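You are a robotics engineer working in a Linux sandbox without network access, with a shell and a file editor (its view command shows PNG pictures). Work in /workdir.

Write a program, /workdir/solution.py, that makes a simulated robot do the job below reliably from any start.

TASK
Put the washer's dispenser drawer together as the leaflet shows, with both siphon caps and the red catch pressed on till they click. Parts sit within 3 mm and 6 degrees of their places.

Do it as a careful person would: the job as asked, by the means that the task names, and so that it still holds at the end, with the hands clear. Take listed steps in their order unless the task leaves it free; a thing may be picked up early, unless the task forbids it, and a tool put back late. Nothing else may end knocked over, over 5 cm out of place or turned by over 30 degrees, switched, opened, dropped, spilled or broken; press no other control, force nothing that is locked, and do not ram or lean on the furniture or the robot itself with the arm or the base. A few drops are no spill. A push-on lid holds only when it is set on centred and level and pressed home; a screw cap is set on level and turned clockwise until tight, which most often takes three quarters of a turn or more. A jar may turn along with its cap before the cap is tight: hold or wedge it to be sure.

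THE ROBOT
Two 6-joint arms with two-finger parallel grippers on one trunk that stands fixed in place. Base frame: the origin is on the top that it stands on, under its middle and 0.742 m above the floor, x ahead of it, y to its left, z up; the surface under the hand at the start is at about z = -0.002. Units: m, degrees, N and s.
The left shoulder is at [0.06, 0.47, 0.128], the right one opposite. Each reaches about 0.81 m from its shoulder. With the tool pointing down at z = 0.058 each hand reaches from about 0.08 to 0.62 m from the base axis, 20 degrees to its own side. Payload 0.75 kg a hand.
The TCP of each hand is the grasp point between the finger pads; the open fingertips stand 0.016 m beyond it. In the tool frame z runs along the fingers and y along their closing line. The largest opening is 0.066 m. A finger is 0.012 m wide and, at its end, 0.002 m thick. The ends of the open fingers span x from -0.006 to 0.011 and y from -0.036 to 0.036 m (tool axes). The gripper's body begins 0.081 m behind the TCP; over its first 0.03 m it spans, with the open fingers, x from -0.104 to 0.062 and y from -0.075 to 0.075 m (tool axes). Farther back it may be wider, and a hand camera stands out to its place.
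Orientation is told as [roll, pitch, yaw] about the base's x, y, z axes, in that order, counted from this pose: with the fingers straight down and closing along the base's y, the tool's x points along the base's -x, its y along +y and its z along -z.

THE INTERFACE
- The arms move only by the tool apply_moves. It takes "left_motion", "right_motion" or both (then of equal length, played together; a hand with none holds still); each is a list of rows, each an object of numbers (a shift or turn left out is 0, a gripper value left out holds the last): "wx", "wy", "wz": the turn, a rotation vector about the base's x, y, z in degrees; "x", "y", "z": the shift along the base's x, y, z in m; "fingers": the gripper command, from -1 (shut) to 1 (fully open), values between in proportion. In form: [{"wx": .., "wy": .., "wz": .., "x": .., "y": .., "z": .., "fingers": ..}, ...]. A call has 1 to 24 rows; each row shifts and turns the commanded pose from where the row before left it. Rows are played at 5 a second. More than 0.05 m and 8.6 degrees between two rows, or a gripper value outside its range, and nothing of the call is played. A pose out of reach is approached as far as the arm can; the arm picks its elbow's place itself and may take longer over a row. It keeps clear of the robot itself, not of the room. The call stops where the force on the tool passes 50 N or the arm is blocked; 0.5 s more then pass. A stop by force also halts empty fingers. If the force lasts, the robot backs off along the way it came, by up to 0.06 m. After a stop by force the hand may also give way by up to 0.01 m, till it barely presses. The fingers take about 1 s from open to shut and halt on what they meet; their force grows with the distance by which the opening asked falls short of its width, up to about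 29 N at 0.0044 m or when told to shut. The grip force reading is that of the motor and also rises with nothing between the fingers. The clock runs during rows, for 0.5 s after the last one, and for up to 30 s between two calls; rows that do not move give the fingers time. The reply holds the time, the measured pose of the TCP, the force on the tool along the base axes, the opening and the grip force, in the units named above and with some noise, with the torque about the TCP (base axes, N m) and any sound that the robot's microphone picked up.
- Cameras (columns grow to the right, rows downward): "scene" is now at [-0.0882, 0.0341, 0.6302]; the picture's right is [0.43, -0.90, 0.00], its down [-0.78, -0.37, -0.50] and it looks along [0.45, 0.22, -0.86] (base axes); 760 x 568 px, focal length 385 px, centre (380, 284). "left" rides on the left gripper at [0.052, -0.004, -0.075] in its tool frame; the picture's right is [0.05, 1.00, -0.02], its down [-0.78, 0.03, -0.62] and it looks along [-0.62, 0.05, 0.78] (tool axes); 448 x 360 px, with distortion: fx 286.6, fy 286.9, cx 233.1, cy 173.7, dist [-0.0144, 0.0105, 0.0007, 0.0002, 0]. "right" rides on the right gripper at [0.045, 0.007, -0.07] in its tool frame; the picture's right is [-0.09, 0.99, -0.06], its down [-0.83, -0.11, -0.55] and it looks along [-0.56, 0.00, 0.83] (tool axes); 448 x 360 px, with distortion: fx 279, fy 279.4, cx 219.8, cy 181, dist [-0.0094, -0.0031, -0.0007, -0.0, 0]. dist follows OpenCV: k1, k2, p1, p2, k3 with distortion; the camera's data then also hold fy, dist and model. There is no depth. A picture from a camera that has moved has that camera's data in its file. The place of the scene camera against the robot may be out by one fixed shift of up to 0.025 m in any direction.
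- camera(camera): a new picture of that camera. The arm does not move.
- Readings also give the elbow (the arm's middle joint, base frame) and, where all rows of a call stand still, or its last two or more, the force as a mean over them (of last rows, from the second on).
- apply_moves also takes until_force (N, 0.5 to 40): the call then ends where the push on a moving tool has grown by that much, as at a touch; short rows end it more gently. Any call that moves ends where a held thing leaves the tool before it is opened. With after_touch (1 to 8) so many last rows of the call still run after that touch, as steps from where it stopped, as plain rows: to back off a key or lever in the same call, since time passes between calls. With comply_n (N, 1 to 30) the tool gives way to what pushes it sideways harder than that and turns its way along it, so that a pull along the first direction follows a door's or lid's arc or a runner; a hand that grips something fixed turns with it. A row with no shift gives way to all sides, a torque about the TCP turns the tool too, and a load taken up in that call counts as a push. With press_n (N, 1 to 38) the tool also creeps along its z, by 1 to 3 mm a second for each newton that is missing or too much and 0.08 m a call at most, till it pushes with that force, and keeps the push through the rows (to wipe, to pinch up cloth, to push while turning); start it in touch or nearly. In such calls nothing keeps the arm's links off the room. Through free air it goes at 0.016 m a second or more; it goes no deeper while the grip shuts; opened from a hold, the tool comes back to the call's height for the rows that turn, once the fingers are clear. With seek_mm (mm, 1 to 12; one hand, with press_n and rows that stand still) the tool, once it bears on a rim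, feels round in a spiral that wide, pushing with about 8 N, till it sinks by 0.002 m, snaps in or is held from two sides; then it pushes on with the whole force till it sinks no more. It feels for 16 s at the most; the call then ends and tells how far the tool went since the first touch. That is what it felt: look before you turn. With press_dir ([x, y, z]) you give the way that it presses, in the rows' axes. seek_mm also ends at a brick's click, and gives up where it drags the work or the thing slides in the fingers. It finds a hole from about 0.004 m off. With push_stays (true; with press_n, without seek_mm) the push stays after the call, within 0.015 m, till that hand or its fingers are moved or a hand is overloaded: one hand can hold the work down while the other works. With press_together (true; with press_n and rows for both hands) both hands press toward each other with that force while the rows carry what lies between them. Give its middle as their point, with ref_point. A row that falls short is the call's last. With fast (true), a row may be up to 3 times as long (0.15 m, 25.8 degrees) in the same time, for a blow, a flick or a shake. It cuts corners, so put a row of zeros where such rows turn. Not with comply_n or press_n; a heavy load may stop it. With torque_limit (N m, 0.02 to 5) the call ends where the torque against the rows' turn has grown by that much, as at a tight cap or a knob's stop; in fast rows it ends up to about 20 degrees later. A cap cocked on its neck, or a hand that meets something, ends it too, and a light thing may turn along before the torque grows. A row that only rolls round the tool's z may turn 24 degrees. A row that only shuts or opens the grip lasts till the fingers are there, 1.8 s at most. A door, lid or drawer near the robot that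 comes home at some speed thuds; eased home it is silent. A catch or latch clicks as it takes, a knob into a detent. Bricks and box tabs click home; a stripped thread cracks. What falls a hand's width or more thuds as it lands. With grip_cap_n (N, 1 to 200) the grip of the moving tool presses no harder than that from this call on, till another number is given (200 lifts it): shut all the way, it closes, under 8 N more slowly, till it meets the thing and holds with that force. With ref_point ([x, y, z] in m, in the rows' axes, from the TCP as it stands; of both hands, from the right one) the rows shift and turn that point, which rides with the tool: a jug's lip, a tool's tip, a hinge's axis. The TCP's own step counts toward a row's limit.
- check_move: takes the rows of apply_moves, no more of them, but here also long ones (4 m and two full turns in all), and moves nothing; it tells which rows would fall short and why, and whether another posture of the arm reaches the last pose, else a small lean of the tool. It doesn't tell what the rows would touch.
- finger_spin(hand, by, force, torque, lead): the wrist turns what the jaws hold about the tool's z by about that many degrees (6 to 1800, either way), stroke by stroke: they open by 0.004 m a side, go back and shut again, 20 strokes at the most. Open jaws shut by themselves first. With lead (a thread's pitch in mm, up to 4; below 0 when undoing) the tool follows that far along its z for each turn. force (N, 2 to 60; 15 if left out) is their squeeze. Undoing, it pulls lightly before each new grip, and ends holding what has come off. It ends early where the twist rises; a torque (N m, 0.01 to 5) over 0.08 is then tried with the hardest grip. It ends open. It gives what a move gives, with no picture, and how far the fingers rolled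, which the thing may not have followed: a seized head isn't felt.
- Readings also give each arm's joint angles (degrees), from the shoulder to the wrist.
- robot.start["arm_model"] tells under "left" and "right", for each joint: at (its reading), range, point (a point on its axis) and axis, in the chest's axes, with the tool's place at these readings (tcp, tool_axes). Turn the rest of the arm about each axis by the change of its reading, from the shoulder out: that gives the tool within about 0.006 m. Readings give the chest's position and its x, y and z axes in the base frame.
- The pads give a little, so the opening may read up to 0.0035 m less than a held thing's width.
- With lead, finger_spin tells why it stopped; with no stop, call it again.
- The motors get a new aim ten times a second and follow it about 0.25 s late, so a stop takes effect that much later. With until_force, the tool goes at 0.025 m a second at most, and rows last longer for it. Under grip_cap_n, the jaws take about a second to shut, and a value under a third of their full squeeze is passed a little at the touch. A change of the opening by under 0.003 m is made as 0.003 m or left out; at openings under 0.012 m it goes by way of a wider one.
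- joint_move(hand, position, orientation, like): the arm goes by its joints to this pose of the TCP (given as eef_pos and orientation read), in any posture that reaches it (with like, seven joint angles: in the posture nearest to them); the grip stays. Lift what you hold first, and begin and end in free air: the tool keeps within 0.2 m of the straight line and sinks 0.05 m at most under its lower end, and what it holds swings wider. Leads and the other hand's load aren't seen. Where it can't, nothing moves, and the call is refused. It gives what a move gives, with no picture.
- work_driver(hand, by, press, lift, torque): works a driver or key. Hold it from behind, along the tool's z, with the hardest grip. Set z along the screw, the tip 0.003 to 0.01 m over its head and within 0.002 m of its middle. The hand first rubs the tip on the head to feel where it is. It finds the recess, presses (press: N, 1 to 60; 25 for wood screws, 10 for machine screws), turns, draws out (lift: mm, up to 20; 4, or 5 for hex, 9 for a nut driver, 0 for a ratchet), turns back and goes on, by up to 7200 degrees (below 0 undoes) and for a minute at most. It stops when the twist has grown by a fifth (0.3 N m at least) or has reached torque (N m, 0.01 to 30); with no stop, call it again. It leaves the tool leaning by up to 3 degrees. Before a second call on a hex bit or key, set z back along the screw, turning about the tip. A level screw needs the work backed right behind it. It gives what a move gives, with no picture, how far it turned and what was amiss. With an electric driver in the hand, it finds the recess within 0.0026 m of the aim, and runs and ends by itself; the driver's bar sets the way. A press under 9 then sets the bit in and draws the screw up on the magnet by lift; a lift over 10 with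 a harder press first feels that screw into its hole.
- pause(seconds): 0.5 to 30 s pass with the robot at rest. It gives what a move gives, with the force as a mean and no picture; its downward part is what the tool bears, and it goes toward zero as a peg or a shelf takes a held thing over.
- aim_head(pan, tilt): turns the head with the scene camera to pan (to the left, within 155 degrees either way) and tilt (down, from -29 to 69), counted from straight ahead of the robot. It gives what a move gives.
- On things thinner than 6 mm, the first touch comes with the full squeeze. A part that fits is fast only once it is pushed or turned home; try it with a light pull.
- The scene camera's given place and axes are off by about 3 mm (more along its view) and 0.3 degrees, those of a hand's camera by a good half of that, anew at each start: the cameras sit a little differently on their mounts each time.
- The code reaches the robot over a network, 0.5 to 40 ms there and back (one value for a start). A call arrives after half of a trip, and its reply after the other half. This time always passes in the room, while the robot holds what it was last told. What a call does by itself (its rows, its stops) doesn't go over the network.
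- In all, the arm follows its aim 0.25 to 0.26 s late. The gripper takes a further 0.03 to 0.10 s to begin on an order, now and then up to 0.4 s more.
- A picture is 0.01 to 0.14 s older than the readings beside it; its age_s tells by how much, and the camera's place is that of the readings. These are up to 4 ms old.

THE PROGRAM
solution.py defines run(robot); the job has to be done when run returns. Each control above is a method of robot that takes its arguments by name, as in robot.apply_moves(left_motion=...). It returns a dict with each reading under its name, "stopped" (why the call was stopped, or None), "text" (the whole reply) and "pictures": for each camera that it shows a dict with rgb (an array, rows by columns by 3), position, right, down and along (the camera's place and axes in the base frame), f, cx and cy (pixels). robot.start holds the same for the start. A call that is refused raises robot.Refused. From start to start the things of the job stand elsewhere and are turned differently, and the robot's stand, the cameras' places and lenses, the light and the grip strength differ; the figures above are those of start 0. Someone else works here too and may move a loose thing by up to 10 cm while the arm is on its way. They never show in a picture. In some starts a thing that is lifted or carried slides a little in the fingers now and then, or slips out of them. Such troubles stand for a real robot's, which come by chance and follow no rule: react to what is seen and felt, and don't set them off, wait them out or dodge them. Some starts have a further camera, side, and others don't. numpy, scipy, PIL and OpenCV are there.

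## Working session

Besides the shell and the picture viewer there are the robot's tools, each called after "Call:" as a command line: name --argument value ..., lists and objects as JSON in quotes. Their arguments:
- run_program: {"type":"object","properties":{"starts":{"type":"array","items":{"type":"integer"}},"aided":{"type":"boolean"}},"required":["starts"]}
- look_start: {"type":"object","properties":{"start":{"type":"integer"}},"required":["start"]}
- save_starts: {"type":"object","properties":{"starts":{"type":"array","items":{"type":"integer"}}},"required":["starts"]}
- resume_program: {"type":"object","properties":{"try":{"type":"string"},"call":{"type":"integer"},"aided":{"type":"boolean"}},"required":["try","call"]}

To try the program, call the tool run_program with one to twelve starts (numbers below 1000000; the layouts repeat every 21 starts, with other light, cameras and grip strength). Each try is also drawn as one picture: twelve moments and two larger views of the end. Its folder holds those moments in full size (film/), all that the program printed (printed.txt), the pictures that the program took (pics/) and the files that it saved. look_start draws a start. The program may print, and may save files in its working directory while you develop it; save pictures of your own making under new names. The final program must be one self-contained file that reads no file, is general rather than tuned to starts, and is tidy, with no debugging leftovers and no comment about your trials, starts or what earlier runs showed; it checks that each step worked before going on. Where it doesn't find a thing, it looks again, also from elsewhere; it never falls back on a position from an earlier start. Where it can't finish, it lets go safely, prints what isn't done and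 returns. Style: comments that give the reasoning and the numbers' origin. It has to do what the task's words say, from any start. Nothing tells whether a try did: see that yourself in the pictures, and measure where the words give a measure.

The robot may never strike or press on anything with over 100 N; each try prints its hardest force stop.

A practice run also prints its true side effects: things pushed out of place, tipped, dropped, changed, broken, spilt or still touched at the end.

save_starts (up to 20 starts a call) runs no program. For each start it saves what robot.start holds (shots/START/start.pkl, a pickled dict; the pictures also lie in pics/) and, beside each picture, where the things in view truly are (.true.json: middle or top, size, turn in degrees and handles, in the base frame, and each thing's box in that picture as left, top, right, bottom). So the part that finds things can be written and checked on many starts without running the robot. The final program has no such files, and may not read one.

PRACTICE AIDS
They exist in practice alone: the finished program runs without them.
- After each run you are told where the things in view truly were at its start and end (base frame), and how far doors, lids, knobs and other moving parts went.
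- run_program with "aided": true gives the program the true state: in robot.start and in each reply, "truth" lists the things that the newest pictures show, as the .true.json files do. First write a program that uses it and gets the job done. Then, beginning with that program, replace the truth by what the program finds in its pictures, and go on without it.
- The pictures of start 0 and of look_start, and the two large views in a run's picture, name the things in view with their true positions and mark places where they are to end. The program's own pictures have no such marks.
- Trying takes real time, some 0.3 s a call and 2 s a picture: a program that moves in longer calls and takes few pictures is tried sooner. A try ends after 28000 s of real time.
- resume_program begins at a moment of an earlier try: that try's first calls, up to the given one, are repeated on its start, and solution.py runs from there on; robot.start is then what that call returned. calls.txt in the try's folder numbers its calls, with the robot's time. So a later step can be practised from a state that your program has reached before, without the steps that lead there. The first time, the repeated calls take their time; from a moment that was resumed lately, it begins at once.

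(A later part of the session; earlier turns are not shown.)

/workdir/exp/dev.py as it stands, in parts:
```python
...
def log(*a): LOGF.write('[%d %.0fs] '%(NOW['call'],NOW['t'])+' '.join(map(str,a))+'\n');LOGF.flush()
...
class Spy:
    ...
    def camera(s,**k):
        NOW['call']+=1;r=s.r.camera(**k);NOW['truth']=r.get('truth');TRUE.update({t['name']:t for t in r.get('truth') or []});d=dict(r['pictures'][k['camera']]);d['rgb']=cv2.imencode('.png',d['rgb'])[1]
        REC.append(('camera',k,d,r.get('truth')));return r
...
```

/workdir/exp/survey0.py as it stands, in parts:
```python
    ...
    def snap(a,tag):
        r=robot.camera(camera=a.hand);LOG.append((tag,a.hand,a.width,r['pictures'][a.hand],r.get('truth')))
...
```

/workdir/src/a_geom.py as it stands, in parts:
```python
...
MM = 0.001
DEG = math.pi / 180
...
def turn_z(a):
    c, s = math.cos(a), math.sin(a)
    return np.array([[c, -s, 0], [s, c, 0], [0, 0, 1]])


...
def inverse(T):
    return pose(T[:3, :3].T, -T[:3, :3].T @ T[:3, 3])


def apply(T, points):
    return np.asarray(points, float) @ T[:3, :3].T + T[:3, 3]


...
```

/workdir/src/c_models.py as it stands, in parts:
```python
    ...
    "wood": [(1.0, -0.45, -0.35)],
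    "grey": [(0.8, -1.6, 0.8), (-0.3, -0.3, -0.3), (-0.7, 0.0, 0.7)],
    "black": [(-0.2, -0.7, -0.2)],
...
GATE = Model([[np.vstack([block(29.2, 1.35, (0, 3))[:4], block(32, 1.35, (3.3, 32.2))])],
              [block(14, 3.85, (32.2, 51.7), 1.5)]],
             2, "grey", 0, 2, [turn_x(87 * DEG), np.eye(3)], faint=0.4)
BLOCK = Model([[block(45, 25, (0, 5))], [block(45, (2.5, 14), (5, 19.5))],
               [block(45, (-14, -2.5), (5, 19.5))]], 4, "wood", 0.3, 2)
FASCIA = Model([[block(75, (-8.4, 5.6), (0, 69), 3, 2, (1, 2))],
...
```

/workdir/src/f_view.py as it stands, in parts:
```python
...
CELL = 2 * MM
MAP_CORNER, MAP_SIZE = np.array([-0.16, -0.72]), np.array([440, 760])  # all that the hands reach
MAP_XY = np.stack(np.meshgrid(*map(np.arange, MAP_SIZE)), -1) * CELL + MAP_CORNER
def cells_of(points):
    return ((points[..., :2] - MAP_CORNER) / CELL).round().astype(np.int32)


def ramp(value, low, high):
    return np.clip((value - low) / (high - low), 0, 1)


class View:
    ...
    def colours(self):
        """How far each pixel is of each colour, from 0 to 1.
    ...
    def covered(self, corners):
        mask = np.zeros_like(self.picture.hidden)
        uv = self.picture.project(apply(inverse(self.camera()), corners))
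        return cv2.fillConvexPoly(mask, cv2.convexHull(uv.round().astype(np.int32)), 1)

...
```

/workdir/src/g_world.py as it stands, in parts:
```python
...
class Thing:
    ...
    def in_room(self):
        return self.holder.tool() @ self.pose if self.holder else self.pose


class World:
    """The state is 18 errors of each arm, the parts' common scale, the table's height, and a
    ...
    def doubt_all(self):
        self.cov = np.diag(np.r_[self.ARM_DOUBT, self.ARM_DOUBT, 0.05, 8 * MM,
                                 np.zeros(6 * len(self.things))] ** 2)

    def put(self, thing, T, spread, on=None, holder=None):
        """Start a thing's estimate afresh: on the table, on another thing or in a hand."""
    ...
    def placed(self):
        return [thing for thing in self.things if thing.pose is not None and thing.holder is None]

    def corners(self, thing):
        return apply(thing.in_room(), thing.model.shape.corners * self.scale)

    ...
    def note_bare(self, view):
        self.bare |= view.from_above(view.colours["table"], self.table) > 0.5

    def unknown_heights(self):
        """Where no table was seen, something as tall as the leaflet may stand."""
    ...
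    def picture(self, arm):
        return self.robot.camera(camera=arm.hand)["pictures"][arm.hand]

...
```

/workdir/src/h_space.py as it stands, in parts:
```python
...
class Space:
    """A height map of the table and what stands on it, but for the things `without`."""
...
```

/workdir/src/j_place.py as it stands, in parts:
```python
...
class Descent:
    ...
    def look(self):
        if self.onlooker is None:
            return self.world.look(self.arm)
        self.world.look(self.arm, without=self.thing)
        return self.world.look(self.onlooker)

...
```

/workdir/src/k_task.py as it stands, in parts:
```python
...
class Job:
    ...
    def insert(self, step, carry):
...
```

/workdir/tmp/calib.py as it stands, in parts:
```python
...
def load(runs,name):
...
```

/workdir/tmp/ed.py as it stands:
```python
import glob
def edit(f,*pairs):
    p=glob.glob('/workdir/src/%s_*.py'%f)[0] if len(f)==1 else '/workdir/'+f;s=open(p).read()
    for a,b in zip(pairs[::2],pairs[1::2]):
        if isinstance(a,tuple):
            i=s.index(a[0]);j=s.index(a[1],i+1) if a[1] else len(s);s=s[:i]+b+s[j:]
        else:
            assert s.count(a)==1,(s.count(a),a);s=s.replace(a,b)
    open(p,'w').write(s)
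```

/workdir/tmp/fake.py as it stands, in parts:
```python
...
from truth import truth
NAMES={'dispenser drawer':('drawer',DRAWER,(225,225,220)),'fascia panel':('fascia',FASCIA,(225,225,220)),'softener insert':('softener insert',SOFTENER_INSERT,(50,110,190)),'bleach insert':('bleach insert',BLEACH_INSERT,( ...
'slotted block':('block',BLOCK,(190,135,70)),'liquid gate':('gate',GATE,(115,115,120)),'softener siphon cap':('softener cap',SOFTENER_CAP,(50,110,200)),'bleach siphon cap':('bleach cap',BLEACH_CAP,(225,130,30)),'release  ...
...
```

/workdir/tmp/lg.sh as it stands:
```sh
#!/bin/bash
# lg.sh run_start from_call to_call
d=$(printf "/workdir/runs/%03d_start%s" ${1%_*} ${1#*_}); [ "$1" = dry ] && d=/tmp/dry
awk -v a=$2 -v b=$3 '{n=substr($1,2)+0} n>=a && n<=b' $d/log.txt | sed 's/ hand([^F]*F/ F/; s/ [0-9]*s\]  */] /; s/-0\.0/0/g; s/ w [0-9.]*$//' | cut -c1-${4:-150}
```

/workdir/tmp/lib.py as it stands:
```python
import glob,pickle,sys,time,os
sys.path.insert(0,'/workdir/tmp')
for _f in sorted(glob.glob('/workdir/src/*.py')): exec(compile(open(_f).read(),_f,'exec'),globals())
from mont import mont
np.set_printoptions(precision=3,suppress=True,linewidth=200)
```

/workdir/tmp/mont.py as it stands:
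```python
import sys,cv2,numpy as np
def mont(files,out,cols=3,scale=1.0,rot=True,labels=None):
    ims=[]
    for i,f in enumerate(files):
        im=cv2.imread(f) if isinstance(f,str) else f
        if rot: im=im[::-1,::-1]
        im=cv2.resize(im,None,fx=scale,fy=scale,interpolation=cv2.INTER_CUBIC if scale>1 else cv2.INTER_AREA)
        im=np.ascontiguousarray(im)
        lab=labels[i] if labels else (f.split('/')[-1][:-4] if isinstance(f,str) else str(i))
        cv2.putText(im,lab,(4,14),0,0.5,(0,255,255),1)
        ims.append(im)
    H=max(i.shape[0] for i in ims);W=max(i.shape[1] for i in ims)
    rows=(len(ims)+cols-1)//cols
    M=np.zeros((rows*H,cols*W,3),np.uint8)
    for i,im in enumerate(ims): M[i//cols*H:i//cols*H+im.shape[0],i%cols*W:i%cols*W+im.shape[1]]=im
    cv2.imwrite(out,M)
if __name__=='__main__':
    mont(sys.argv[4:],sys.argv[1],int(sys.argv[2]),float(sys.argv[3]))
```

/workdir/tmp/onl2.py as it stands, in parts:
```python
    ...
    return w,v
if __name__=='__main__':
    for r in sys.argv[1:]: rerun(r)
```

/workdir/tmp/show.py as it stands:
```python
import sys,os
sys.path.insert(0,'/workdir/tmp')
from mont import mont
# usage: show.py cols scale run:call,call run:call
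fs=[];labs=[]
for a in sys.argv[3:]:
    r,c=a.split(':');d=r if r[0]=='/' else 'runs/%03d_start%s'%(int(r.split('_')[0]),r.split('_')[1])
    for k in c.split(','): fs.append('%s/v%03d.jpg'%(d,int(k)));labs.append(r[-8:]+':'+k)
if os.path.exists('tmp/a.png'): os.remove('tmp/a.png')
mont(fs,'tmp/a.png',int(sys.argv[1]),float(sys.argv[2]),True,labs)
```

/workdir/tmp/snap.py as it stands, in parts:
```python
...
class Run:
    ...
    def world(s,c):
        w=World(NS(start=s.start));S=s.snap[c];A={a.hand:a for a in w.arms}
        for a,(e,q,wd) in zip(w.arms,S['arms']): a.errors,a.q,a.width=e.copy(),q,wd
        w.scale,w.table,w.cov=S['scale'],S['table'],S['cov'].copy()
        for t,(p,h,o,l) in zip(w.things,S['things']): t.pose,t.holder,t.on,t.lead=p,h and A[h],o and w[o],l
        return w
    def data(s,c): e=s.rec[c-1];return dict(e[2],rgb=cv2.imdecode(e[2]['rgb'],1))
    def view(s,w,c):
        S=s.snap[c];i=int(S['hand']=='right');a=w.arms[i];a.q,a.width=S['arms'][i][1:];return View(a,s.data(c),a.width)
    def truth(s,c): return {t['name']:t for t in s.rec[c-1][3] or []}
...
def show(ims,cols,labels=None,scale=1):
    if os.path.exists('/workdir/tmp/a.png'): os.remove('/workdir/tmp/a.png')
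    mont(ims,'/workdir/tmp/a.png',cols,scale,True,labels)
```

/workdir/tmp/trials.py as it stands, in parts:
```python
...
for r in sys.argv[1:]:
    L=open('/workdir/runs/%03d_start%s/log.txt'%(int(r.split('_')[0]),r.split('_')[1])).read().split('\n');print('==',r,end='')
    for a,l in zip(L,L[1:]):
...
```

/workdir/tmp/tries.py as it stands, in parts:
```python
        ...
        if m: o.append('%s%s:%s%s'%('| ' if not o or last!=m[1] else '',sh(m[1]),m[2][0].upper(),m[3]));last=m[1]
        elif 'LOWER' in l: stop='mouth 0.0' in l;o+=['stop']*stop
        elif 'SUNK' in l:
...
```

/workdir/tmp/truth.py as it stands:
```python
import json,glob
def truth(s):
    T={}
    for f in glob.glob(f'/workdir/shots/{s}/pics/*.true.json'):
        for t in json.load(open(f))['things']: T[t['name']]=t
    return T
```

View /workdir/tmp/a.png

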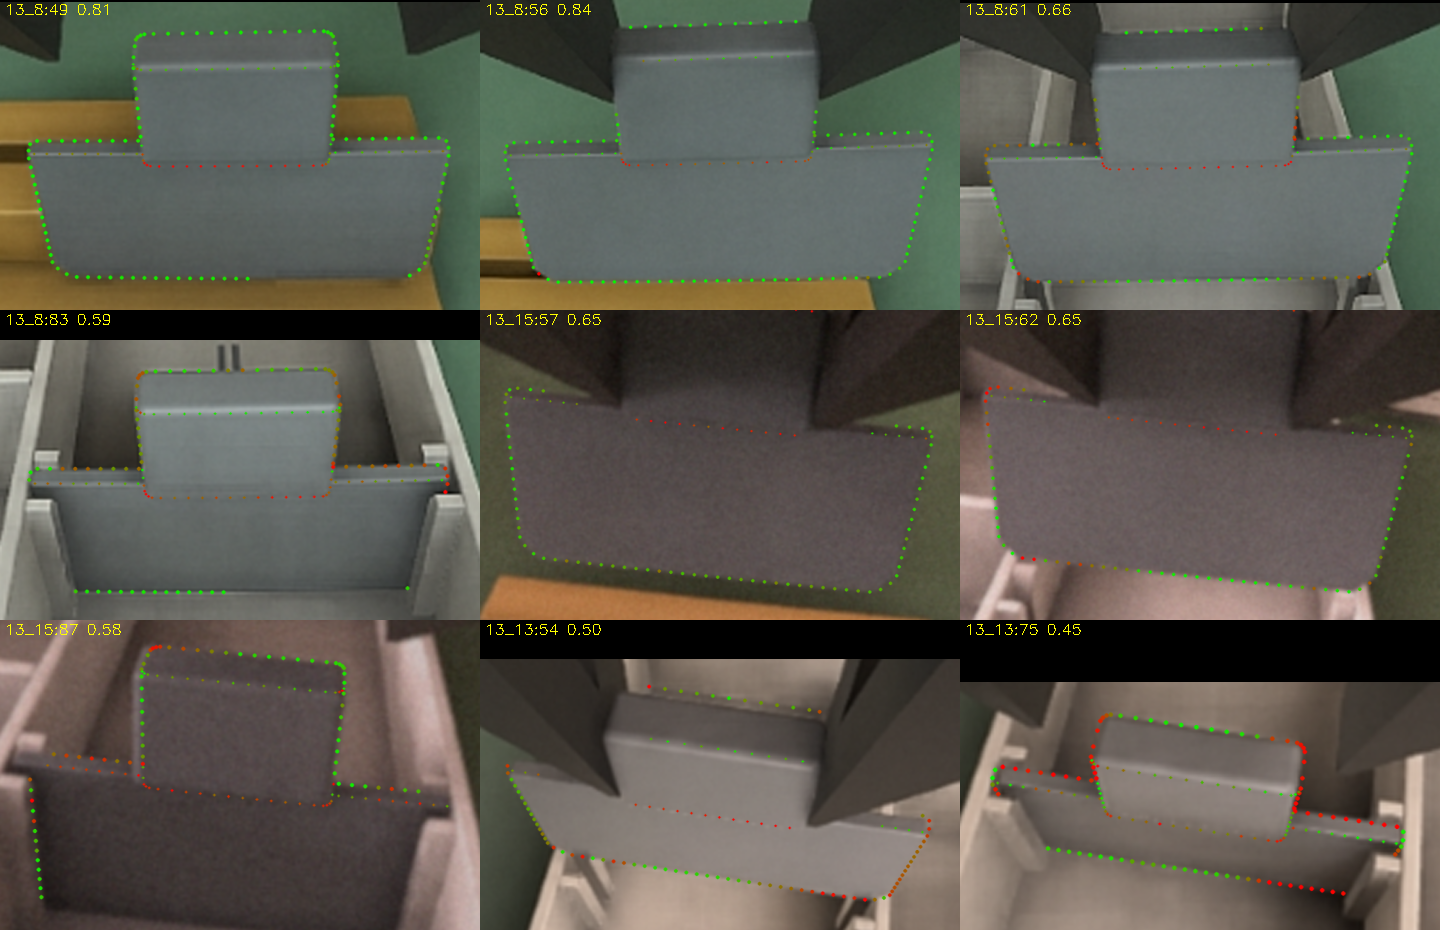

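```bash
cd /workdir/tmp && export OMP_NUM_THREADS=1 OPENBLAS_NUM_THREADS=1 && cat > held.py <<'EOF'
from snap import *
from fake import NAMES
from multiprocessing import Pool
LONG={v[0]:k for k,v in NAMES.items()}
def err(R,w,c,th):
    g=w['drawer'];T=R.truth(c)
    if LONG[th.name] not in T or 'dispenser drawer' not in T: return None
    E=inverse(g.pose)@th.in_room();e=apply(E,th.model.shape.middle*w.scale)/MM
    A,B=T[LONG[th.name]],T['dispenser drawer'];t=((np.array(A.get('centre',A.get('middle')))-B['centre'])@turn_z(B['yaw']*DEG)+g.model.shape.middle*w.scale)/MM
    return np.r_[e-t,math.acos(min(1,E[2,2]))/DEG-(A.get('tilt') or 0)]
def carries(R,names):
    C=sorted(k for k in R.snap if k!='chk');N=[t.name for t in World(NS(start=R.start)).things];L=open(R.d+'/log.txt').read().split('\n')
    for name in names:
        i=N.index(name);low=[int(l[1:].split()[0]) for l in L if 'LOWER '+name in l and 'mouth 0.0' not in l]
        for h,g in itertools.groupby(C,lambda c:R.snap[c]['things'][i][1]):
            g=list(g)
            if h and any(g[0]<=c<=g[-1] for c in low): yield name,g[:MAXL]
def one(r):
    R=Run(r);out=[]
    for name,g in carries(R,NAMES_):
        w=R.world(g[0]);th=w[name];row=[]
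        for c in g:
            S=R.snap[c]
            for a,s in zip(w.arms,S['arms']): a.q,a.width=s[1:]
            w.picture=lambda arm:R.data(c);v=w.look(w.arms[int(S['hand']=='right')])
            e=err(R,w,c,th) if c!=g[0] else None
            if e is not None: row.append(np.r_[e,v.fits[th].support if th in v.fits else 0,c])
        if row: out.append((r,name,np.array(row)))
    return out
MAXL=6
if __name__=='__main__':
    NAMES_=sys.argv[1].split(',');exec(os.environ.get('X',''))
    runs=sys.argv[2:] or '12_0 12_7 13_1 13_2 13_3 13_8 13_13 13_15 13_17 13_19'.split()
    res=sum(Pool(2).map(one,runs,1),[])
    for name in NAMES_:
        A=np.vstack([x[2] for x in res if x[1]==name]);print(name,len(A),'mean',A[:,:4].mean(0).round(1),'rms',np.sqrt((A[:,:4]**2).mean(0)).round(2),'sup',np.percentile(A[:,4],[0,10,50]).round(2))
        for r,n,row in res:
            k=np.abs(row[:,:4]/[1.8,1.8,2.5,4]).max(1)
            if n==name and k.max()>1: print('   ',r,row[k.argmax()].round(1),(k>1).sum(),'of',len(k))
EOF
python held.py gate; python - <<'EOF'
from ed import edit
edit('c','"grey": [(0.8, -1.6, 0.8), (-0.3, -0.3, -0.3), (-0.7, 0.0, 0.7)],','"grey": [(0.8, -1.6, 0.8), (-0.55, -0.4, -0.15), (0.1, 0.35, 0.55), (-0.9, 0.0, 0.9)],',
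'np.eye(3)], faint=0.4)\n','np.eye(3)], faint=0.4)\nGATE.shape.length[(GATE.shape.normals[..., 2].min(1) < -0.9) & (GATE.shape.points[:, 2] > 30 * MM)] *= 0.1\n')
EOF
python held.py gate; time python held.py "catch,bleach cap,softener cap,bleach insert,softener insert"
```

```text
gate 37 mean [-0.   0.2 -1.6 -2.8] rms [0.94 1.46 3.1  9.81] sup [0.   0.57 0.66]
    12_7 [-0.4  0.1  3.6 -0.7  0.9 57. ] 2 of 3
    13_1 [ 1.5  4.5 -3.9 28.7  0.8 53. ] 5 of 5
    13_17 [-0.9 -2.7 -4.8 -4.3  0.6 79. ] 5 of 5
gate 37 mean [-0.2  0.  -1.1 -2.2] rms [0.66 1.45 2.29 4.63] sup [0.64 0.67 0.82]
    12_7 [-0.3  0.1  3.6 -0.7  1.  57. ] 2 of 3
    13_1 [  0.9   4.   -3.4 -13.2   1.   64. ] 5 of 5
    13_17 [-0.9 -2.7 -4.7 -4.3  0.7 79. ] 5 of 5
catch 21 mean [-0.1 -0.4 -0.5  0.1] rms [0.53 0.88 1.88 2.01] sup [0.81 0.86 0.91]
    13_13 [ -0.1  -0.3  -5.4  -4.6   0.9 164. ] 3 of 3
bleach cap 24 mean [-0.3  0.2  1.2 -0.4] rms [0.65 0.62 1.75 0.63] sup [0. 0. 0.]
    13_13 [ -0.1   1.6   4.5  -0.8   0.  367. ] 3 of 3
softener cap 25 mean [-0.2  0.   1.2 -0.5] rms [0.49 0.86 2.   1.12] sup [0. 0. 0.]
    13_3 [  0.5   1.4   2.7  -0.9   0.  382. ] 2 of 3
    13_13 [  0.    1.    4.9  -1.7   0.  427. ] 3 of 3
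bleach insert 24 mean [0.  0.1 0.7 0.1] rms [0.56 0.4  0.94 0.3 ] sup [0.74 0.77 0.83]
softener insert 24 mean [-0.   0.2  0.8  0. ] rms [0.44 0.36 0.98 0.29] sup [0.79 0.81 0.84]
real	0m17.046s
user	0m32.819s
sys	0m0.216s
```

```bash
cd /workdir && grep -E "look" runs/013_start13/log.txt | awk '{n=substr($1,2)+0} n>=350 && n<=430' | cut -c1-60 | tr '\n' ' '; python tmp/show.py 3 0.55 13_13:357,367,427 13_17:57,60,79; tmp/lg.sh 13_17 57 90 110 | awk 'NR%2'
```

```text
[354 553s]   look l drawer 0.64/68/21 fascia 0.73/131/1 bloc [356 555s]   look l fascia 0.68/128/1 block 0.73/137/3 bC 0. [363 563s]   look l bC 0.91/139/0 drawer 0.64/170/3 fascia 0 [367 573s]   look l drawer 0.74/538/2 sI 0.91/475/0 bI 0.92/ [369 575s]   look l drawer 0.77/594/0 sI 0.91/558/0 bI 0.92/ [377 583s]   look l drawer 0.66/392/3 sI 0.94/691/0 bI 0.92/ [395 600s]   look l drawer 0.75/511/0 sI 0.93/609/0 bI 0.96/ [399 606s]   look l drawer 0.89/661/4 fascia 0.79/69/1 sC 0. [404 617s]   look l drawer 0.84/311/5 fascia 0.79/206/2 sC 0 [406 619s]   look l drawer 0.97/250/2 fascia 0.76/199/2 sC 0 [413 627s]   look l sC 0.86/123/3 drawer 0.77/412/1 fascia 0 [417 638s]   look l drawer 0.91/1063/1 sI 0.94/271/0 bI 0.93 [419 640s]   look l drawer 0.90/1072/1 sI 0.93/344/0 bI 0.91 [427 648s]   look l drawer 0.90/858/1 sI 0.92/445/3 bI 0.94/ [57] look l gate 0.77/316/3 block 0.59/409/14 bC 0.82/118/0 
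[58] (31.3 202.2 47.7)(4.5 -3.5 -80.2) F (-0.2 0.0 -3.8)
[60] look l gate 0.69/284/0 drawer 0.73/886/2 block 0.68/190/3 
[62] look l gate 0.65/266/1 drawer 0.85/1014/1 block 0.66/185/4 
[64] (0.0 -0.4 40.0)(0 0.1 -0.3) F (0.4 -1.6 1.7)
[66] (0.6 0.0 41.1)(0 0.2 -0.4) F (-0.1 -0.1 -3.8)
[68] (0.4 -0.5 37.1)(-0.1 0.0 0.1) F (0.3 -0.8 2.6)
[70] (0.3 -0.1 36.2)(0 0.1 0.0) F (0.0 -1.6 2.7)
[71] (0.3 -0.2 32.6)(-0.1 0.1 0.0) F (1.1 -0.5 2.5)
[73] look l gate 0.67/269/0 drawer 0.83/916/1 block 0.59/153/5 
[75] (0.2 -0.4 24.1)(-0.1 -0.1 0) F (3.4 -6.9 0.5)
[77] (-0.3 0.0 18.5)(0.0 0.1 -0.1) F (0.5 -0.9 3.4)
[79] look l gate 0.73/263/1 drawer 0.83/842/15 block 0.59/102/6 
[81] look l gate 0.73/268/0 drawer 0.84/838/5 block 0.58/99/6 
[83] look l gate 0.73/258/14 drawer 0.82/805/3 block 0.57/89/6 
[85] (-1.1 -1.4 5.6)(-0.2 0.4 0.1) F (1.5 -1.9 6.8)
[87] (-0.2 -0.8 -2.1)(0 0.1 -0.1) F (1.7 -1.9 4.6)
[89] (-1.8 -1.5 -3.7)(-0.3 0.4 0.0) F (-0.3 -0.1 15.4)[ WARN:0@0.006] global loadsave.cpp:275 findDecoder imread_('runs/013_start13/v357.jpg'): can't open/read file: check file path/integrity
Traceback (most recent call last):
  File "/workdir/tmp/show.py", line 10, in <module>
    mont(fs,'tmp/a.png',int(sys.argv[1]),float(sys.argv[2]),True,labs)
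    ~~~~^^^^^^^^^^^^^^^^^^^^^^^^^^^^^^^^^^^^^^^^^^^^^^^^^^^^^^^^^^^^^^
  File "/workdir/tmp/mont.py", line 6, in mont
    if rot: im=im[::-1,::-1]
               ~~^^^^^^^^^^^
TypeError: 'NoneType' object is not subscriptable
```

```bash
cd /workdir && python tmp/show.py 3 0.5 13_13:363,367,427 13_17:57,60,79
```

```text
(no output)
```

View /workdir/tmp/a.png

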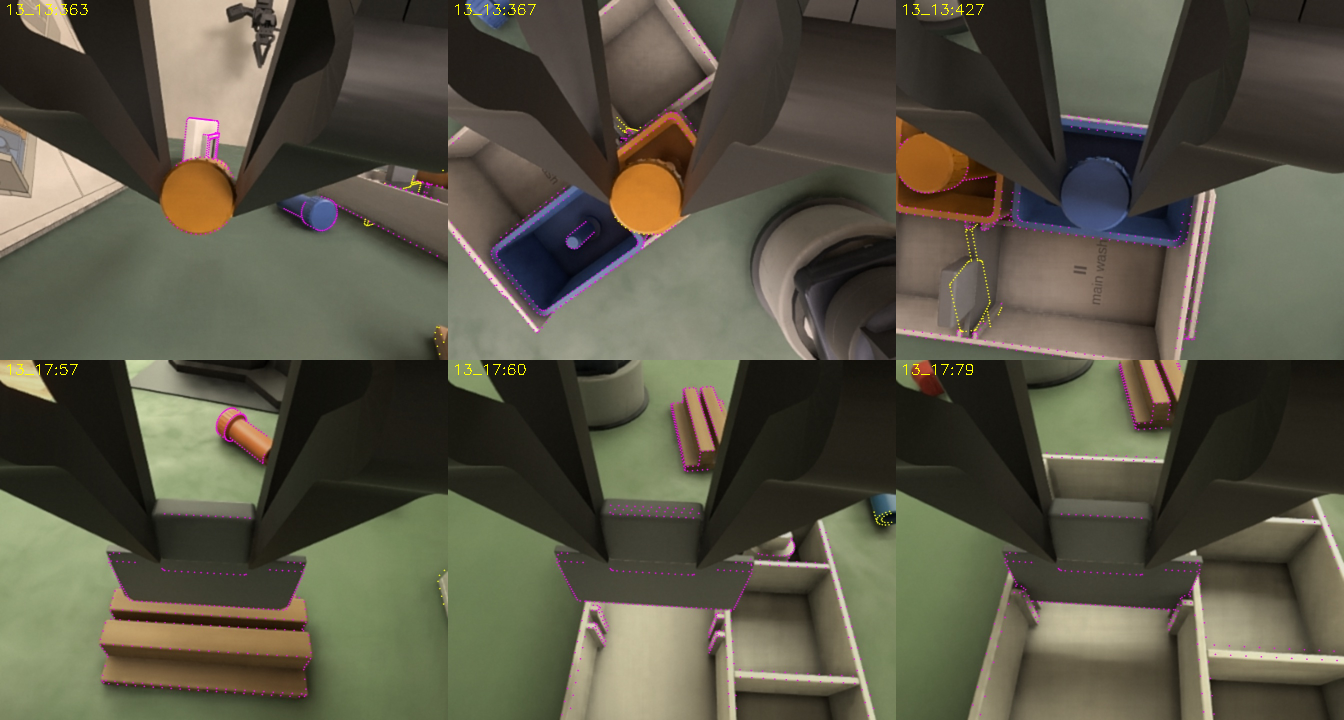

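```bash
cd /workdir && tmp/lg.sh 13_17 94 200 150 | grep -vE "^\[[0-9]+\] \(" | cut -c1-150; tmp/lg.sh 13_17 150 156 200
```

```text
[97] look l catch 0.82/211/15 
[101] look r drawer 0.77/95/2 catch 0.94/197/6 MISSED ['block', 'bleach cap']
[103] look r drawer 0.76/94/1 catch 0.92/215/0 MISSED ['block', 'bleach cap']
[103] PICK catch right lean 75 at (65.3 -71.3 7.5) lead 1.5 s 1.066 table -2.1 expect
[107] look r catch 0.93/221/5 
[109] look r catch 0.91/247/1 
[115] in hand (-0.6 0.0 0.2)(0.0 0.0 0) F (0.0 0.6 -5.0)
[116] look r catch 0.94/186/1 
[116] LOWER catch to (109.8 -41.9 7.5) mouth 0.0
[118] look r catch 0.96/189/0 
[119] sink
[123] SUNK True (0.1 1.6 -0.2)
[127] look r catch 0.96/246/0 
[127] STEP catch 
[129] PICK catch left lean 40 at (120.1 -34.1 7.2) lead 1.5 s 1.067 table -3.1 expect
[133] look l fascia 0.84/49/4 catch 0.90/192/4 
[135] look l catch 0.90/214/0 
[135] TROUBLE the catch lies otherwise than planned
[135] STEP catch 
[135] PICK catch left lean 90 at (120.0 -34.1 6.7) lead 1.5 s 1.066 table -3.1 expect
[140] look l drawer 0.87/208/2 catch 0.84/199/1 
[142] look l drawer 0.77/95/1 catch 0.87/237/1 
[148] in hand (0.5 0 0.7)(0 0.2 0.0) F (0.2 -0.9 -4.2)
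[149] look l catch 0.92/193/0 drawer 0.87/72/0 
[149] LOWER catch to (425.9 459.8 6.5) mouth 0.0
[153] look l catch 0.92/193/0 
[154] TEXT stopped in row 4 (left hand): the force on the tool changed by as much as was asked; the commanded pose now lies on the row's line, as far 
[154] TROUBLE stopped in row 4 (left hand): the force on the tool changed by as much as was asked; the commanded pose now lies on the row's line, as f
[154] STEP catch 
[154] LOWER catch to (425.9 459.8 6.4) mouth 0.0
[156] look l catch 0.91/191/0 
[157] sink
[158] look l catch 0.91/192/0 
[159] SUNK True (0.8 2.6 5.6)
[163] look l catch 0.93/243/4 
[163] STEP catch 
[163] PICK catch left lean 40 at (421.3 474.4 11.1) lead 1.5 s 1.067 table -3.2 expect
[167] look l drawer 0.62/67/3 catch 0.96/207/11 
[169] look l drawer 0.58/32/1 catch 0.95/231/1 
[169] TROUBLE the catch lies otherwise than planned
[169] STEP catch 
[169] PICK catch left lean 90 at (422.7 471.2 6.9) lead 1.5 s 1.066 table -3.0 expect
[174] look l catch 0.92/223/4 
[176] look l catch 0.93/257/0 
[182] in hand (-0.7 0.0 -0.4)(0.0 -0.3 0) F (-0.5 0.6 -4.0)
[183] look l catch 0.93/211/0 
[183] LOWER catch to (425.9 459.8 6.6) mouth 0.0
[186] look l catch 0.94/214/0 
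[187] sink
[191] SUNK True (2.5 -1.0 0.0)
[195] look l catch 0.96/264/1 
[195] STEP catch 
[195] PICK catch left lean 40 at (422.6 468.8 6.9) lead 1.6 s 1.066 table -2.9 expect
[199] look l drawer 0.60/39/0 catch 0.95/204/1 
[152] (-19.3 53.2 -10.1)(2.3 0 -5.3) F (-1.2 -2.2 41.5)
[153] look l catch 0.92/193/0 
[154] TEXT stopped in row 4 (left hand): the force on the tool changed by as much as was asked; the commanded pose now lies on the row's line, as far along as the tool got ["stopped in row 4 (left han
[154] TROUBLE stopped in row 4 (left hand): the force on the tool changed by as much as was asked; the commanded pose now lies on the row's line, as far along as the tool got
[154] STEP catch 
[154] LOWER catch to (425.9 459.8 6.4) mouth 0.0
[155] (1.7 25.9 2.6)(0.1 -0.1 0.7) F (-1.7 0.9 4.5)
[156] look l catch 0.91/191/0 
```

```bash
cd /workdir && tmp/lg.sh 13_17 149 152 260; python - <<'EOF'
import sys;sys.path.insert(0,'/workdir/tmp')
from snap import *
R=Run('13_17')
for c in (150,151,152):
    e=R.rec[c-1];print(c,len(e[1]['left_motion']),e[2]['left_eef_pos'],e[2]['left_orientation'],e[2]['left_joint angles'],e[2]['left_elbow'],e[2]['left_force'],[k for k in e[1] if k!='left_motion'])
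for t in R.start['truth']: print(t['name'],t.get('centre',t.get('middle')),t.get('size'),t.get('yaw'))
EOF
python tmp/show.py 3 0.5 13_17:133,135,149,153,167,169
```

```text
[149] look l catch 0.92/193/0 drawer 0.87/72/0 
[149] LOWER catch to (425.9 459.8 6.5) mouth 0.0
[152] (-19.3 53.2 -10.1)(2.3 0 -5.3) F (-1.2 -2.2 41.5)
150 24 [0.3199, 0.196, 0.2516] [-0.2, -1.6, -5.0] [47.0, 2.8, 0.0, 82.1, -0.9, 93.8, 41.9] [0.1109, 0.4158, 0.425] [3.2, -2.9, 1.7] []
151 24 [0.4482, 0.4628, 0.0726] [6.0, -2.9, -55.4] [1.7, 8.4, 0.0, 110.5, -1.6, 54.5, -52.7] [0.163, 0.467, 0.416] [-2.7, -2.6, 42.2] []
152 1 [0.4485, 0.463, 0.0725] [6.1, -2.9, -55.4] [1.7, 8.4, 0.0, 110.6, -1.6, 54.4, -52.7] [0.163, 0.467, 0.416] [-1.2, -2.2, 41.5] []
dispenser drawer [0.265, 0.147, 0.028] [0.137, 0.2, 0.06] 97.0
softener insert [0.339, -0.079, 0.023] [0.056, 0.088, 0.049] 140.0
bleach insert [0.282, 0.313, 0.023] [0.056, 0.056, 0.049] -133.0
liquid gate [0.04, 0.12, 0.032] [0.068, 0.009, 0.056] 17.0
fascia panel [0.126, -0.293, 0.035] [0.16, 0.028, 0.074] 120.0
softener siphon cap [0.095, 0.267, 0.009] [0.025, 0.025, 0.058] 4.0
bleach siphon cap [0.009, 0.293, 0.009] [0.025, 0.025, 0.058] -31.0
release catch [0.065, -0.07, 0.008] [0.03, 0.019, 0.023] 139.0
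dispenser drawer leaflet [0.507, 0.159, 0.136] [0.437, 0.201, 0.276] -91.0
slotted block [0.04, 0.12, 0.009] [0.096, 0.053, 0.021] -163.0
descaler sachets box [0.522, 0.572, 0.078] [0.13, 0.072, 0.159] -133.0
```

View /workdir/tmp/a.png

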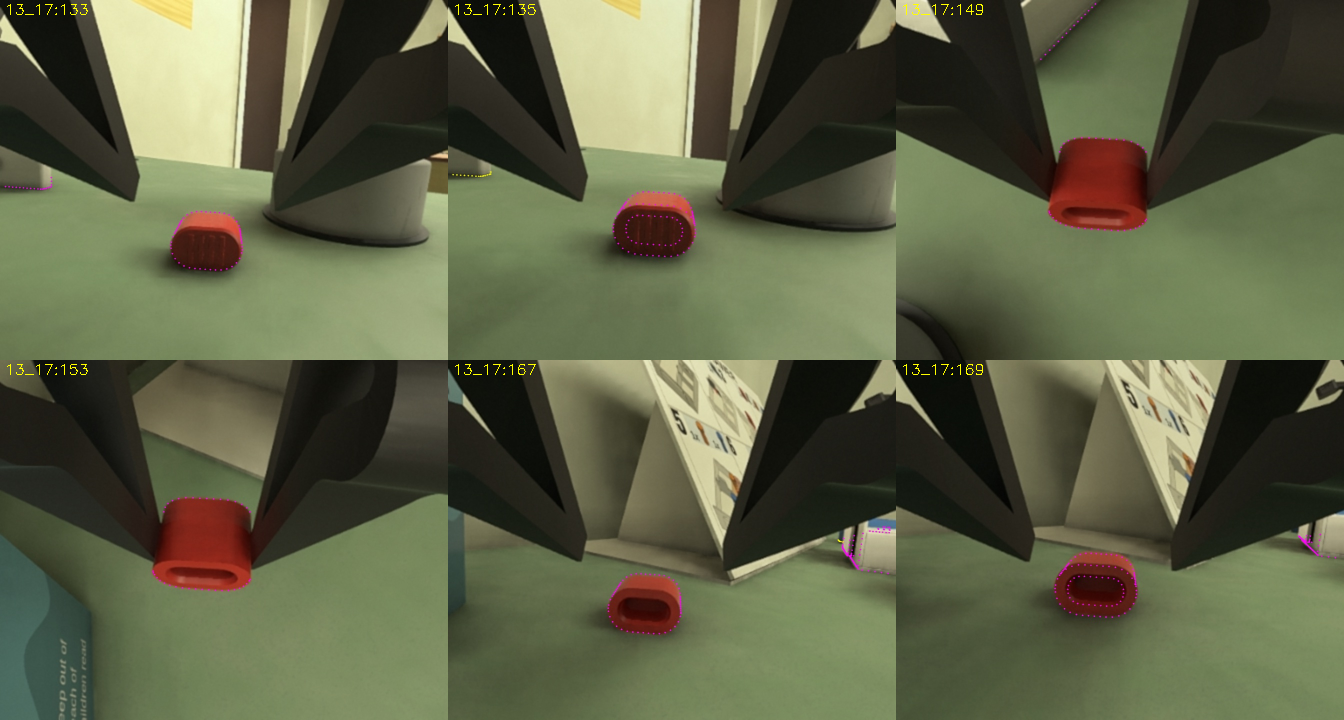

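```bash
cd /workdir && export OMP_NUM_THREADS=1 && python - <<'EOF'
import json,glob,collections,pickle
known={'dispenser drawer','softener insert','bleach insert','liquid gate','fascia panel','softener siphon cap','bleach siphon cap','release catch','slotted block'}
for s in range(40):
    o={}
    for f in glob.glob('shots/%d/**/*.true.json'%s,recursive=True):
        d=json.load(open(f));d=d if isinstance(d,list) else d.get('things',d)
        for t in d:
            if t['name'] not in known: o[t['name']]=t
    print(s,'; '.join('%s %s %s %.0f'%(n[:8] if 'leaflet' not in n else 'L',[round(x*100) for x in t.get('centre',t.get('middle'))[:2]],[round(x*100) for x in t['size']] if 'leaflet' not in n else '',t.get('yaw') or 0) for n,t in o.items()),end=' | ' if s%2==0 else '\n')
EOF
cat > tmp/bare.py <<'EOF'
from snap import *
def surveyed(R):
    C=sorted(k for k in R.snap if k!='chk');c1=next(c for c in C if R.snap[c]['things'][0][0] is not None);w=R.world(c1);V=[R.view(w,c) for c in C if c<c1]
    w.bare[:]=False
    for v in V: w.note_bare(v)
    return w,V
def draw(R,w):
    H=Space(w).top;im=cv2.applyColorMap(np.uint8(np.clip((H-w.table)/.27,0,1)*255),cv2.COLORMAP_VIRIDIS);T={t['name']:t for e in R.rec if e[0]=='camera' for t in e[3] or []};T.update({t['name']:t for t in R.start['truth']})
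    for t in T.values():
        if t['size'][2]>.08:
            a,b=t['size'][0]/2,t['size'][1]/2;P=np.array([(a,b,0),(-a,b,0),(-a,-b,0),(a,-b,0)])@turn_z((t['yaw'] or 0)*DEG).T+t['centre'];cv2.polylines(im,[cells_of(P)],True,(0,0,255),2)
    return np.ascontiguousarray(im.transpose(1,0,2))
if __name__=='__main__':
    show([draw(R,surveyed(R)[0]) for R in map(Run,sys.argv[1:])],3,sys.argv[1:],.6)
EOF
cd tmp; python bare.py 13_17 13_1 13_2 13_3 13_8 13_13 13_15 13_19 12_0
```

```text
0 descaler [55, 70] [12, 7, 17] 159; L [54, 13]  -95 | 1 L [62, -1]  -83
2 L [56, 20]  -85 | 3 L [50, 30]  -100
4 L [63, 19]  -83; descaler [54, 70] [12, 7, 15] -46 | 5 
6 L [64, 8]  -92 | 7 L [65, 12]  -88; descaler [61, 65] [13, 7, 17] -105
8 L [68, 22]  -91 | 9 L [60, 32]  -79
10 descaler [64, 50] [13, 8, 16] -121; L [67, 7]  -88 | 11 L [60, 15]  -95
12  | 13 L [52, 18]  -93
14 L [65, 10]  -87; descaler [56, 58] [13, 7, 15] -98 | 15 L [61, 15]  -84
16 descaler [62, 66] [12, 7, 16] -42 | 17 L [51, 16]  -91; descaler [52, 57] [13, 7, 16] -133
18 L [66, 19]  -91; descaler [65, 66] [14, 7, 17] -41 | 19 L [66, -6]  -99
20 L [64, 13]  -87; descaler [62, 72] [13, 7, 16] -96 | 21 L [54, 13]  -95; descaler [55, 70] [12, 7, 17] 160
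22 L [62, -1]  -83; descaler [61, 56] [13, 7, 17] -118 | 23 descaler [50, 66] [12, 7, 17] -113; L [56, 20]  -85
24 L [50, 30]  -100 | 25 L [63, 19]  -83; descaler [54, 70] [12, 7, 15] -46
26 descaler [72, 53] [14, 7, 15] -127 | 27 L [64, 8]  -92
28  | 29 
30 L [60, 32]  -79 | 31 L [67, 7]  -88
32 descaler [66, 73] [14, 7, 15] -103; L [60, 15]  -95 | 33 L [61, 12]  -94; descaler [58, 64] [12, 7, 17] -87
34 L [52, 18]  -93; descaler [43, 73] [14, 7, 17] -91 | 35 L [65, 10]  -87; descaler [56, 58] [13, 7, 15] -98
36 L [61, 15]  -84; descaler [51, 67] [14, 7, 15] -117 | 37 L [61, 10]  -94
38 descaler [52, 57] [13, 7, 16] -133; L [51, 16]  -91 | 39 L [66, 19]  -91
```

View /workdir/tmp/a.png

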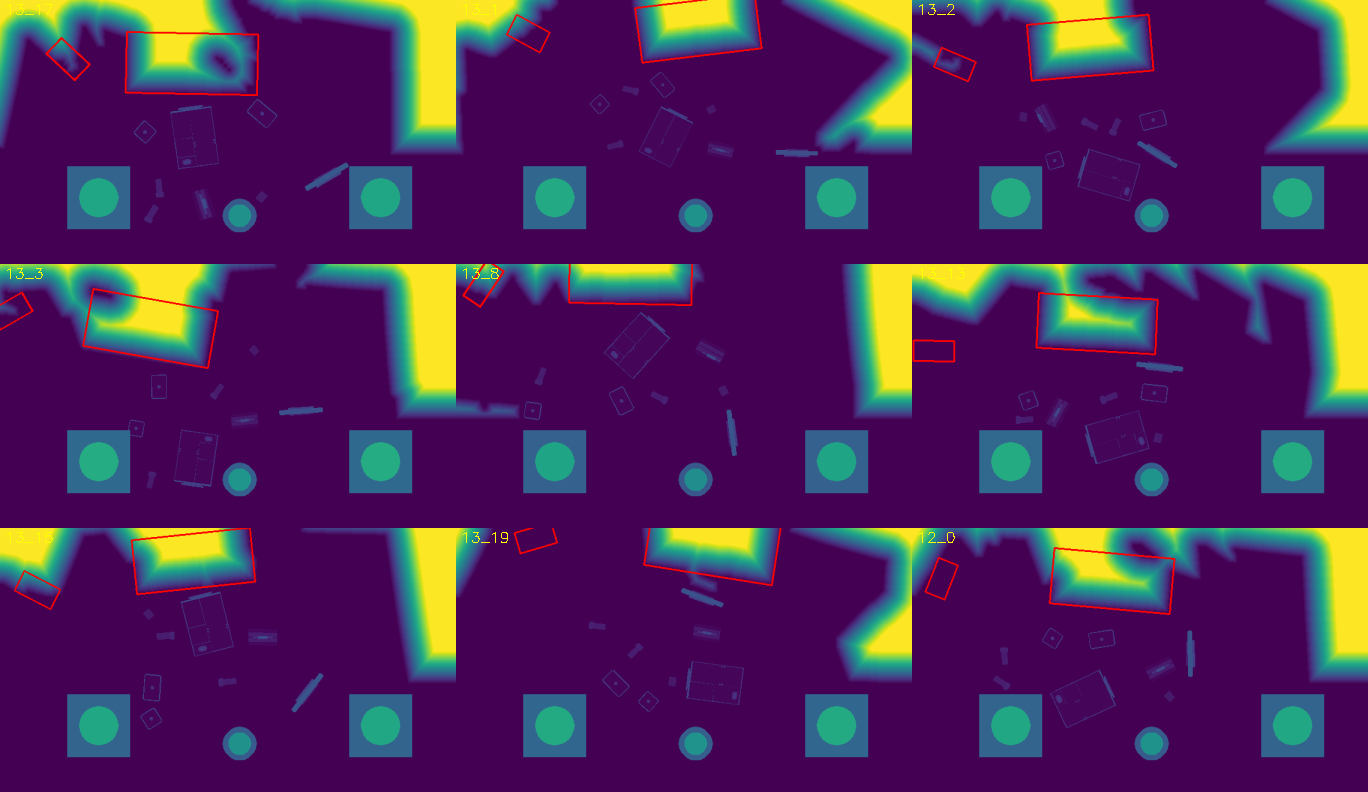

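```bash
cd /workdir/tmp && export OMP_NUM_THREADS=1 OPENBLAS_NUM_THREADS=1 && cat > e1.py <<'EOF'
from ed import edit
edit('g',('    def unknown_heights(self):','    def picture(self'),
'''    def unknown_heights(self):
        """Where no table was seen, something as tall as the leaflet (0.27 m) may stand. Beside the
        parts it is taken to lean back as that does; farther off it is given a wider berth."""
        def depth(mask):
            return cv2.distanceTransform(np.uint8(mask), cv2.DIST_L2, 5) * CELL

        for thing in self.placed():
            cv2.fillConvexPoly(self.used, cv2.convexHull(cells_of(self.corners(thing))), 1)
        away = depth(self.used == 0)
        known = self.bare | (away < 12 * MM) | (MAP_XY[..., 0] < 0.2)  # nearer than that stands the robot
        unknown = cv2.morphologyEx(np.uint8(~known), cv2.MORPH_OPEN, np.ones((15, 15)))
        _, patches, boxes, _ = cv2.connectedComponentsWithStats(unknown)
        unknown = (unknown > 0) & (boxes[:, cv2.CC_STAT_AREA] * CELL ** 2 > 0.06 ** 2)[patches]
        return np.clip(2.5 * (depth(unknown) - depth(~unknown) + np.clip(away - 0.17, 0, 0.09)), 0, 0.27)

''',
'''        self.doubt_all()

    def __getitem__''','''        self.used = np.zeros(MAP_SIZE[::-1], np.uint8)  # where a known thing has stood
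        self.cov = np.diag(np.r_[self.ARM_DOUBT, self.ARM_DOUBT, 0.05, 8 * MM, np.zeros(6 * len(kinds))] ** 2)

    def __getitem__''',
('    def doubt_all(self):','    def put(self'),'')
edit('k','"right": [(0.33, -0.3),','"right": [(0.33, -0.5), (0.33, -0.3),')
EOF
python e1.py && python bare.py 13_17 13_1 13_2 13_3 13_8 13_13 13_15 13_19 12_0
```

```text
(no output)
```

View /workdir/tmp/a.png

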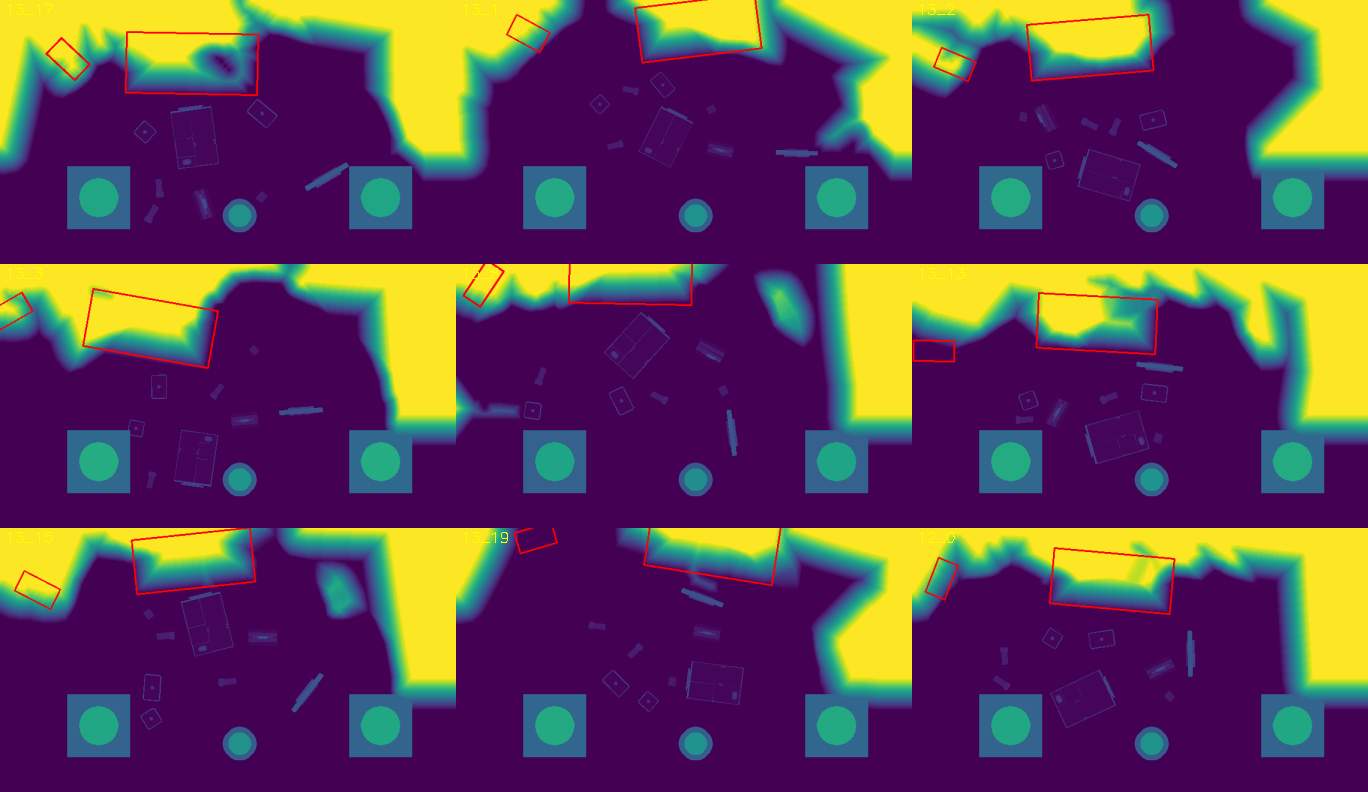

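```bash
cd /workdir/tmp && export OMP_NUM_THREADS=1 OPENBLAS_NUM_THREADS=1 && cat > t1.py <<'EOF'
from bare import *
ims=[];labs=[]
for r in '13_17 13_1 13_2 13_8 13_13 13_15 13_19 12_0 12_7 17_4 16_18'.split():
    R=Run(r);w,V=surveyed(R);T={t['name']:t for e in R.rec if e[0]=='camera' for t in e[3] or []};t=T['descaler sachets box']
    a,b,h=np.array(t['size'])*.45;P=np.array([(x,y,z) for x in(-a,a) for y in (-b,b) for z in(-h,h)])@turn_z(t['yaw']*DEG).T+t['centre'];o=[]
    for v in V:
        if apply(inverse(v.camera()),P)[:,2].min()<.05: continue
        m=(v.covered(P)>0)&(v.picture.hidden==0)
        if m.sum()<800: continue
        L=np.log(cv2.GaussianBlur(v.picture.rgb.astype('f'),(0,0),1)+8);H=np.dstack([L[...,::2]-L[...,1:2],L[...,1]]);tb=(v.colours['table']>.9)&~m&(v.picture.hidden==0)
        tm=np.median(H[tb],0);d=H-tm;k=d[...,1]-d[...,0]
        o.append('%.2f box %s k %s table k %s'%(v.colours['table'][m].mean(),np.median(d[m],0).round(2),np.percentile(k[m],[25,50]).round(2),np.percentile(k[tb],[5,95,99]).round(2)))
        if v.colours['table'][m].mean()>.4 and len(ims)<4: ims.append(v.picture.rgb[:,:,::-1].copy());labs.append(r)
    print(r,o[:1])
show(ims,4,labs,.8)
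EOF
python t1.py
```

```text
13_17 ['0.88 box [-0.01 -0.03 -0.56] k [-0.03 -0.02] table k [-0.06  0.02  0.03]']
13_1 ['0.58 box [-0.18  0.19 -0.37] k [0.32 0.37] table k [-0.03  0.03  0.08]']
13_2 ['0.08 box [-0.24  0.24 -0.18] k [0.47 0.49] table k [-0.03  0.04  0.05]']
13_8 []
13_13 ['0.74 box [-0.17  0.16 -0.15] k [0.29 0.33] table k [-0.04  0.03  0.05]']
13_15 ['0.02 box [-0.23  0.31 -0.11] k [0.49 0.53] table k [-0.04  0.04  0.07]']
13_19 ['0.68 box [-0.18  0.17 -0.12] k [0.27 0.35] table k [-0.04  0.02  0.06]']
12_0 ['0.64 box [-0.19  0.17 -0.29] k [0.3  0.37] table k [-0.04  0.03  0.05]']
12_7 ['0.33 box [-0.19  0.25 -0.19] k [0.35 0.44] table k [-0.02  0.02  0.03]']
17_4 ['0.11 box [-0.08  0.3   0.1 ] k [0.36 0.38] table k [-0.02  0.02  0.05]']
16_18 ['0.27 box [-0.21  0.24 -0.47] k [0.36 0.45] table k [-0.05  0.04  0.04]']
```

View /workdir/tmp/a.png

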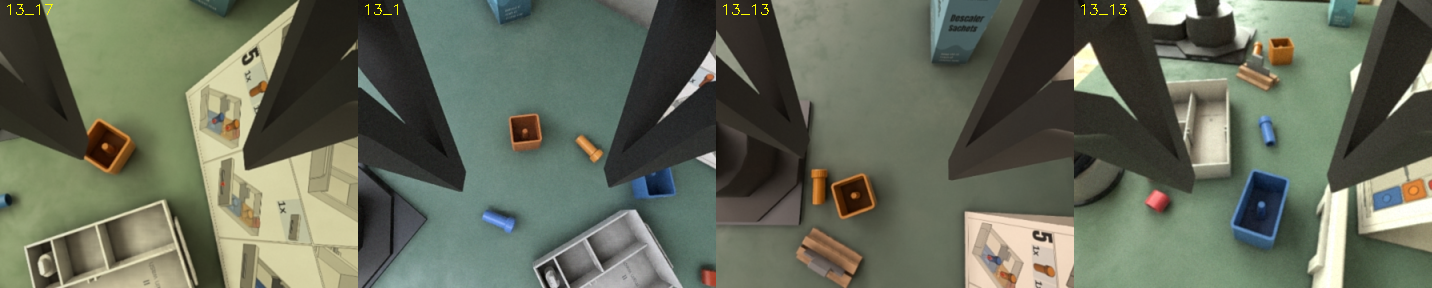

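```bash
cd /workdir/tmp && export OMP_NUM_THREADS=1 OPENBLAS_NUM_THREADS=1 && cat > e1.py <<'EOF'
from ed import edit
edit('f','''        result["table"] = plain * ramp(pale + 0.15 * np.maximum(light, 0), 0.2, 0.1)
''','''        result["table"] = ramp(np.abs(blue - red), 0.26, 0.14) * ramp(pale + 0.15 * light.clip(0), 0.2, 0.1)
''')
EOF
python e1.py && python - <<'EOF'
from bare import *
rs='13_17 13_1 13_3 13_13 13_19 12_0 12_7 17_4'.split()
show([draw(R,surveyed(R)[0]) for R in map(Run,rs)],4,rs,.45)
EOF
```

```text
(no output)
```

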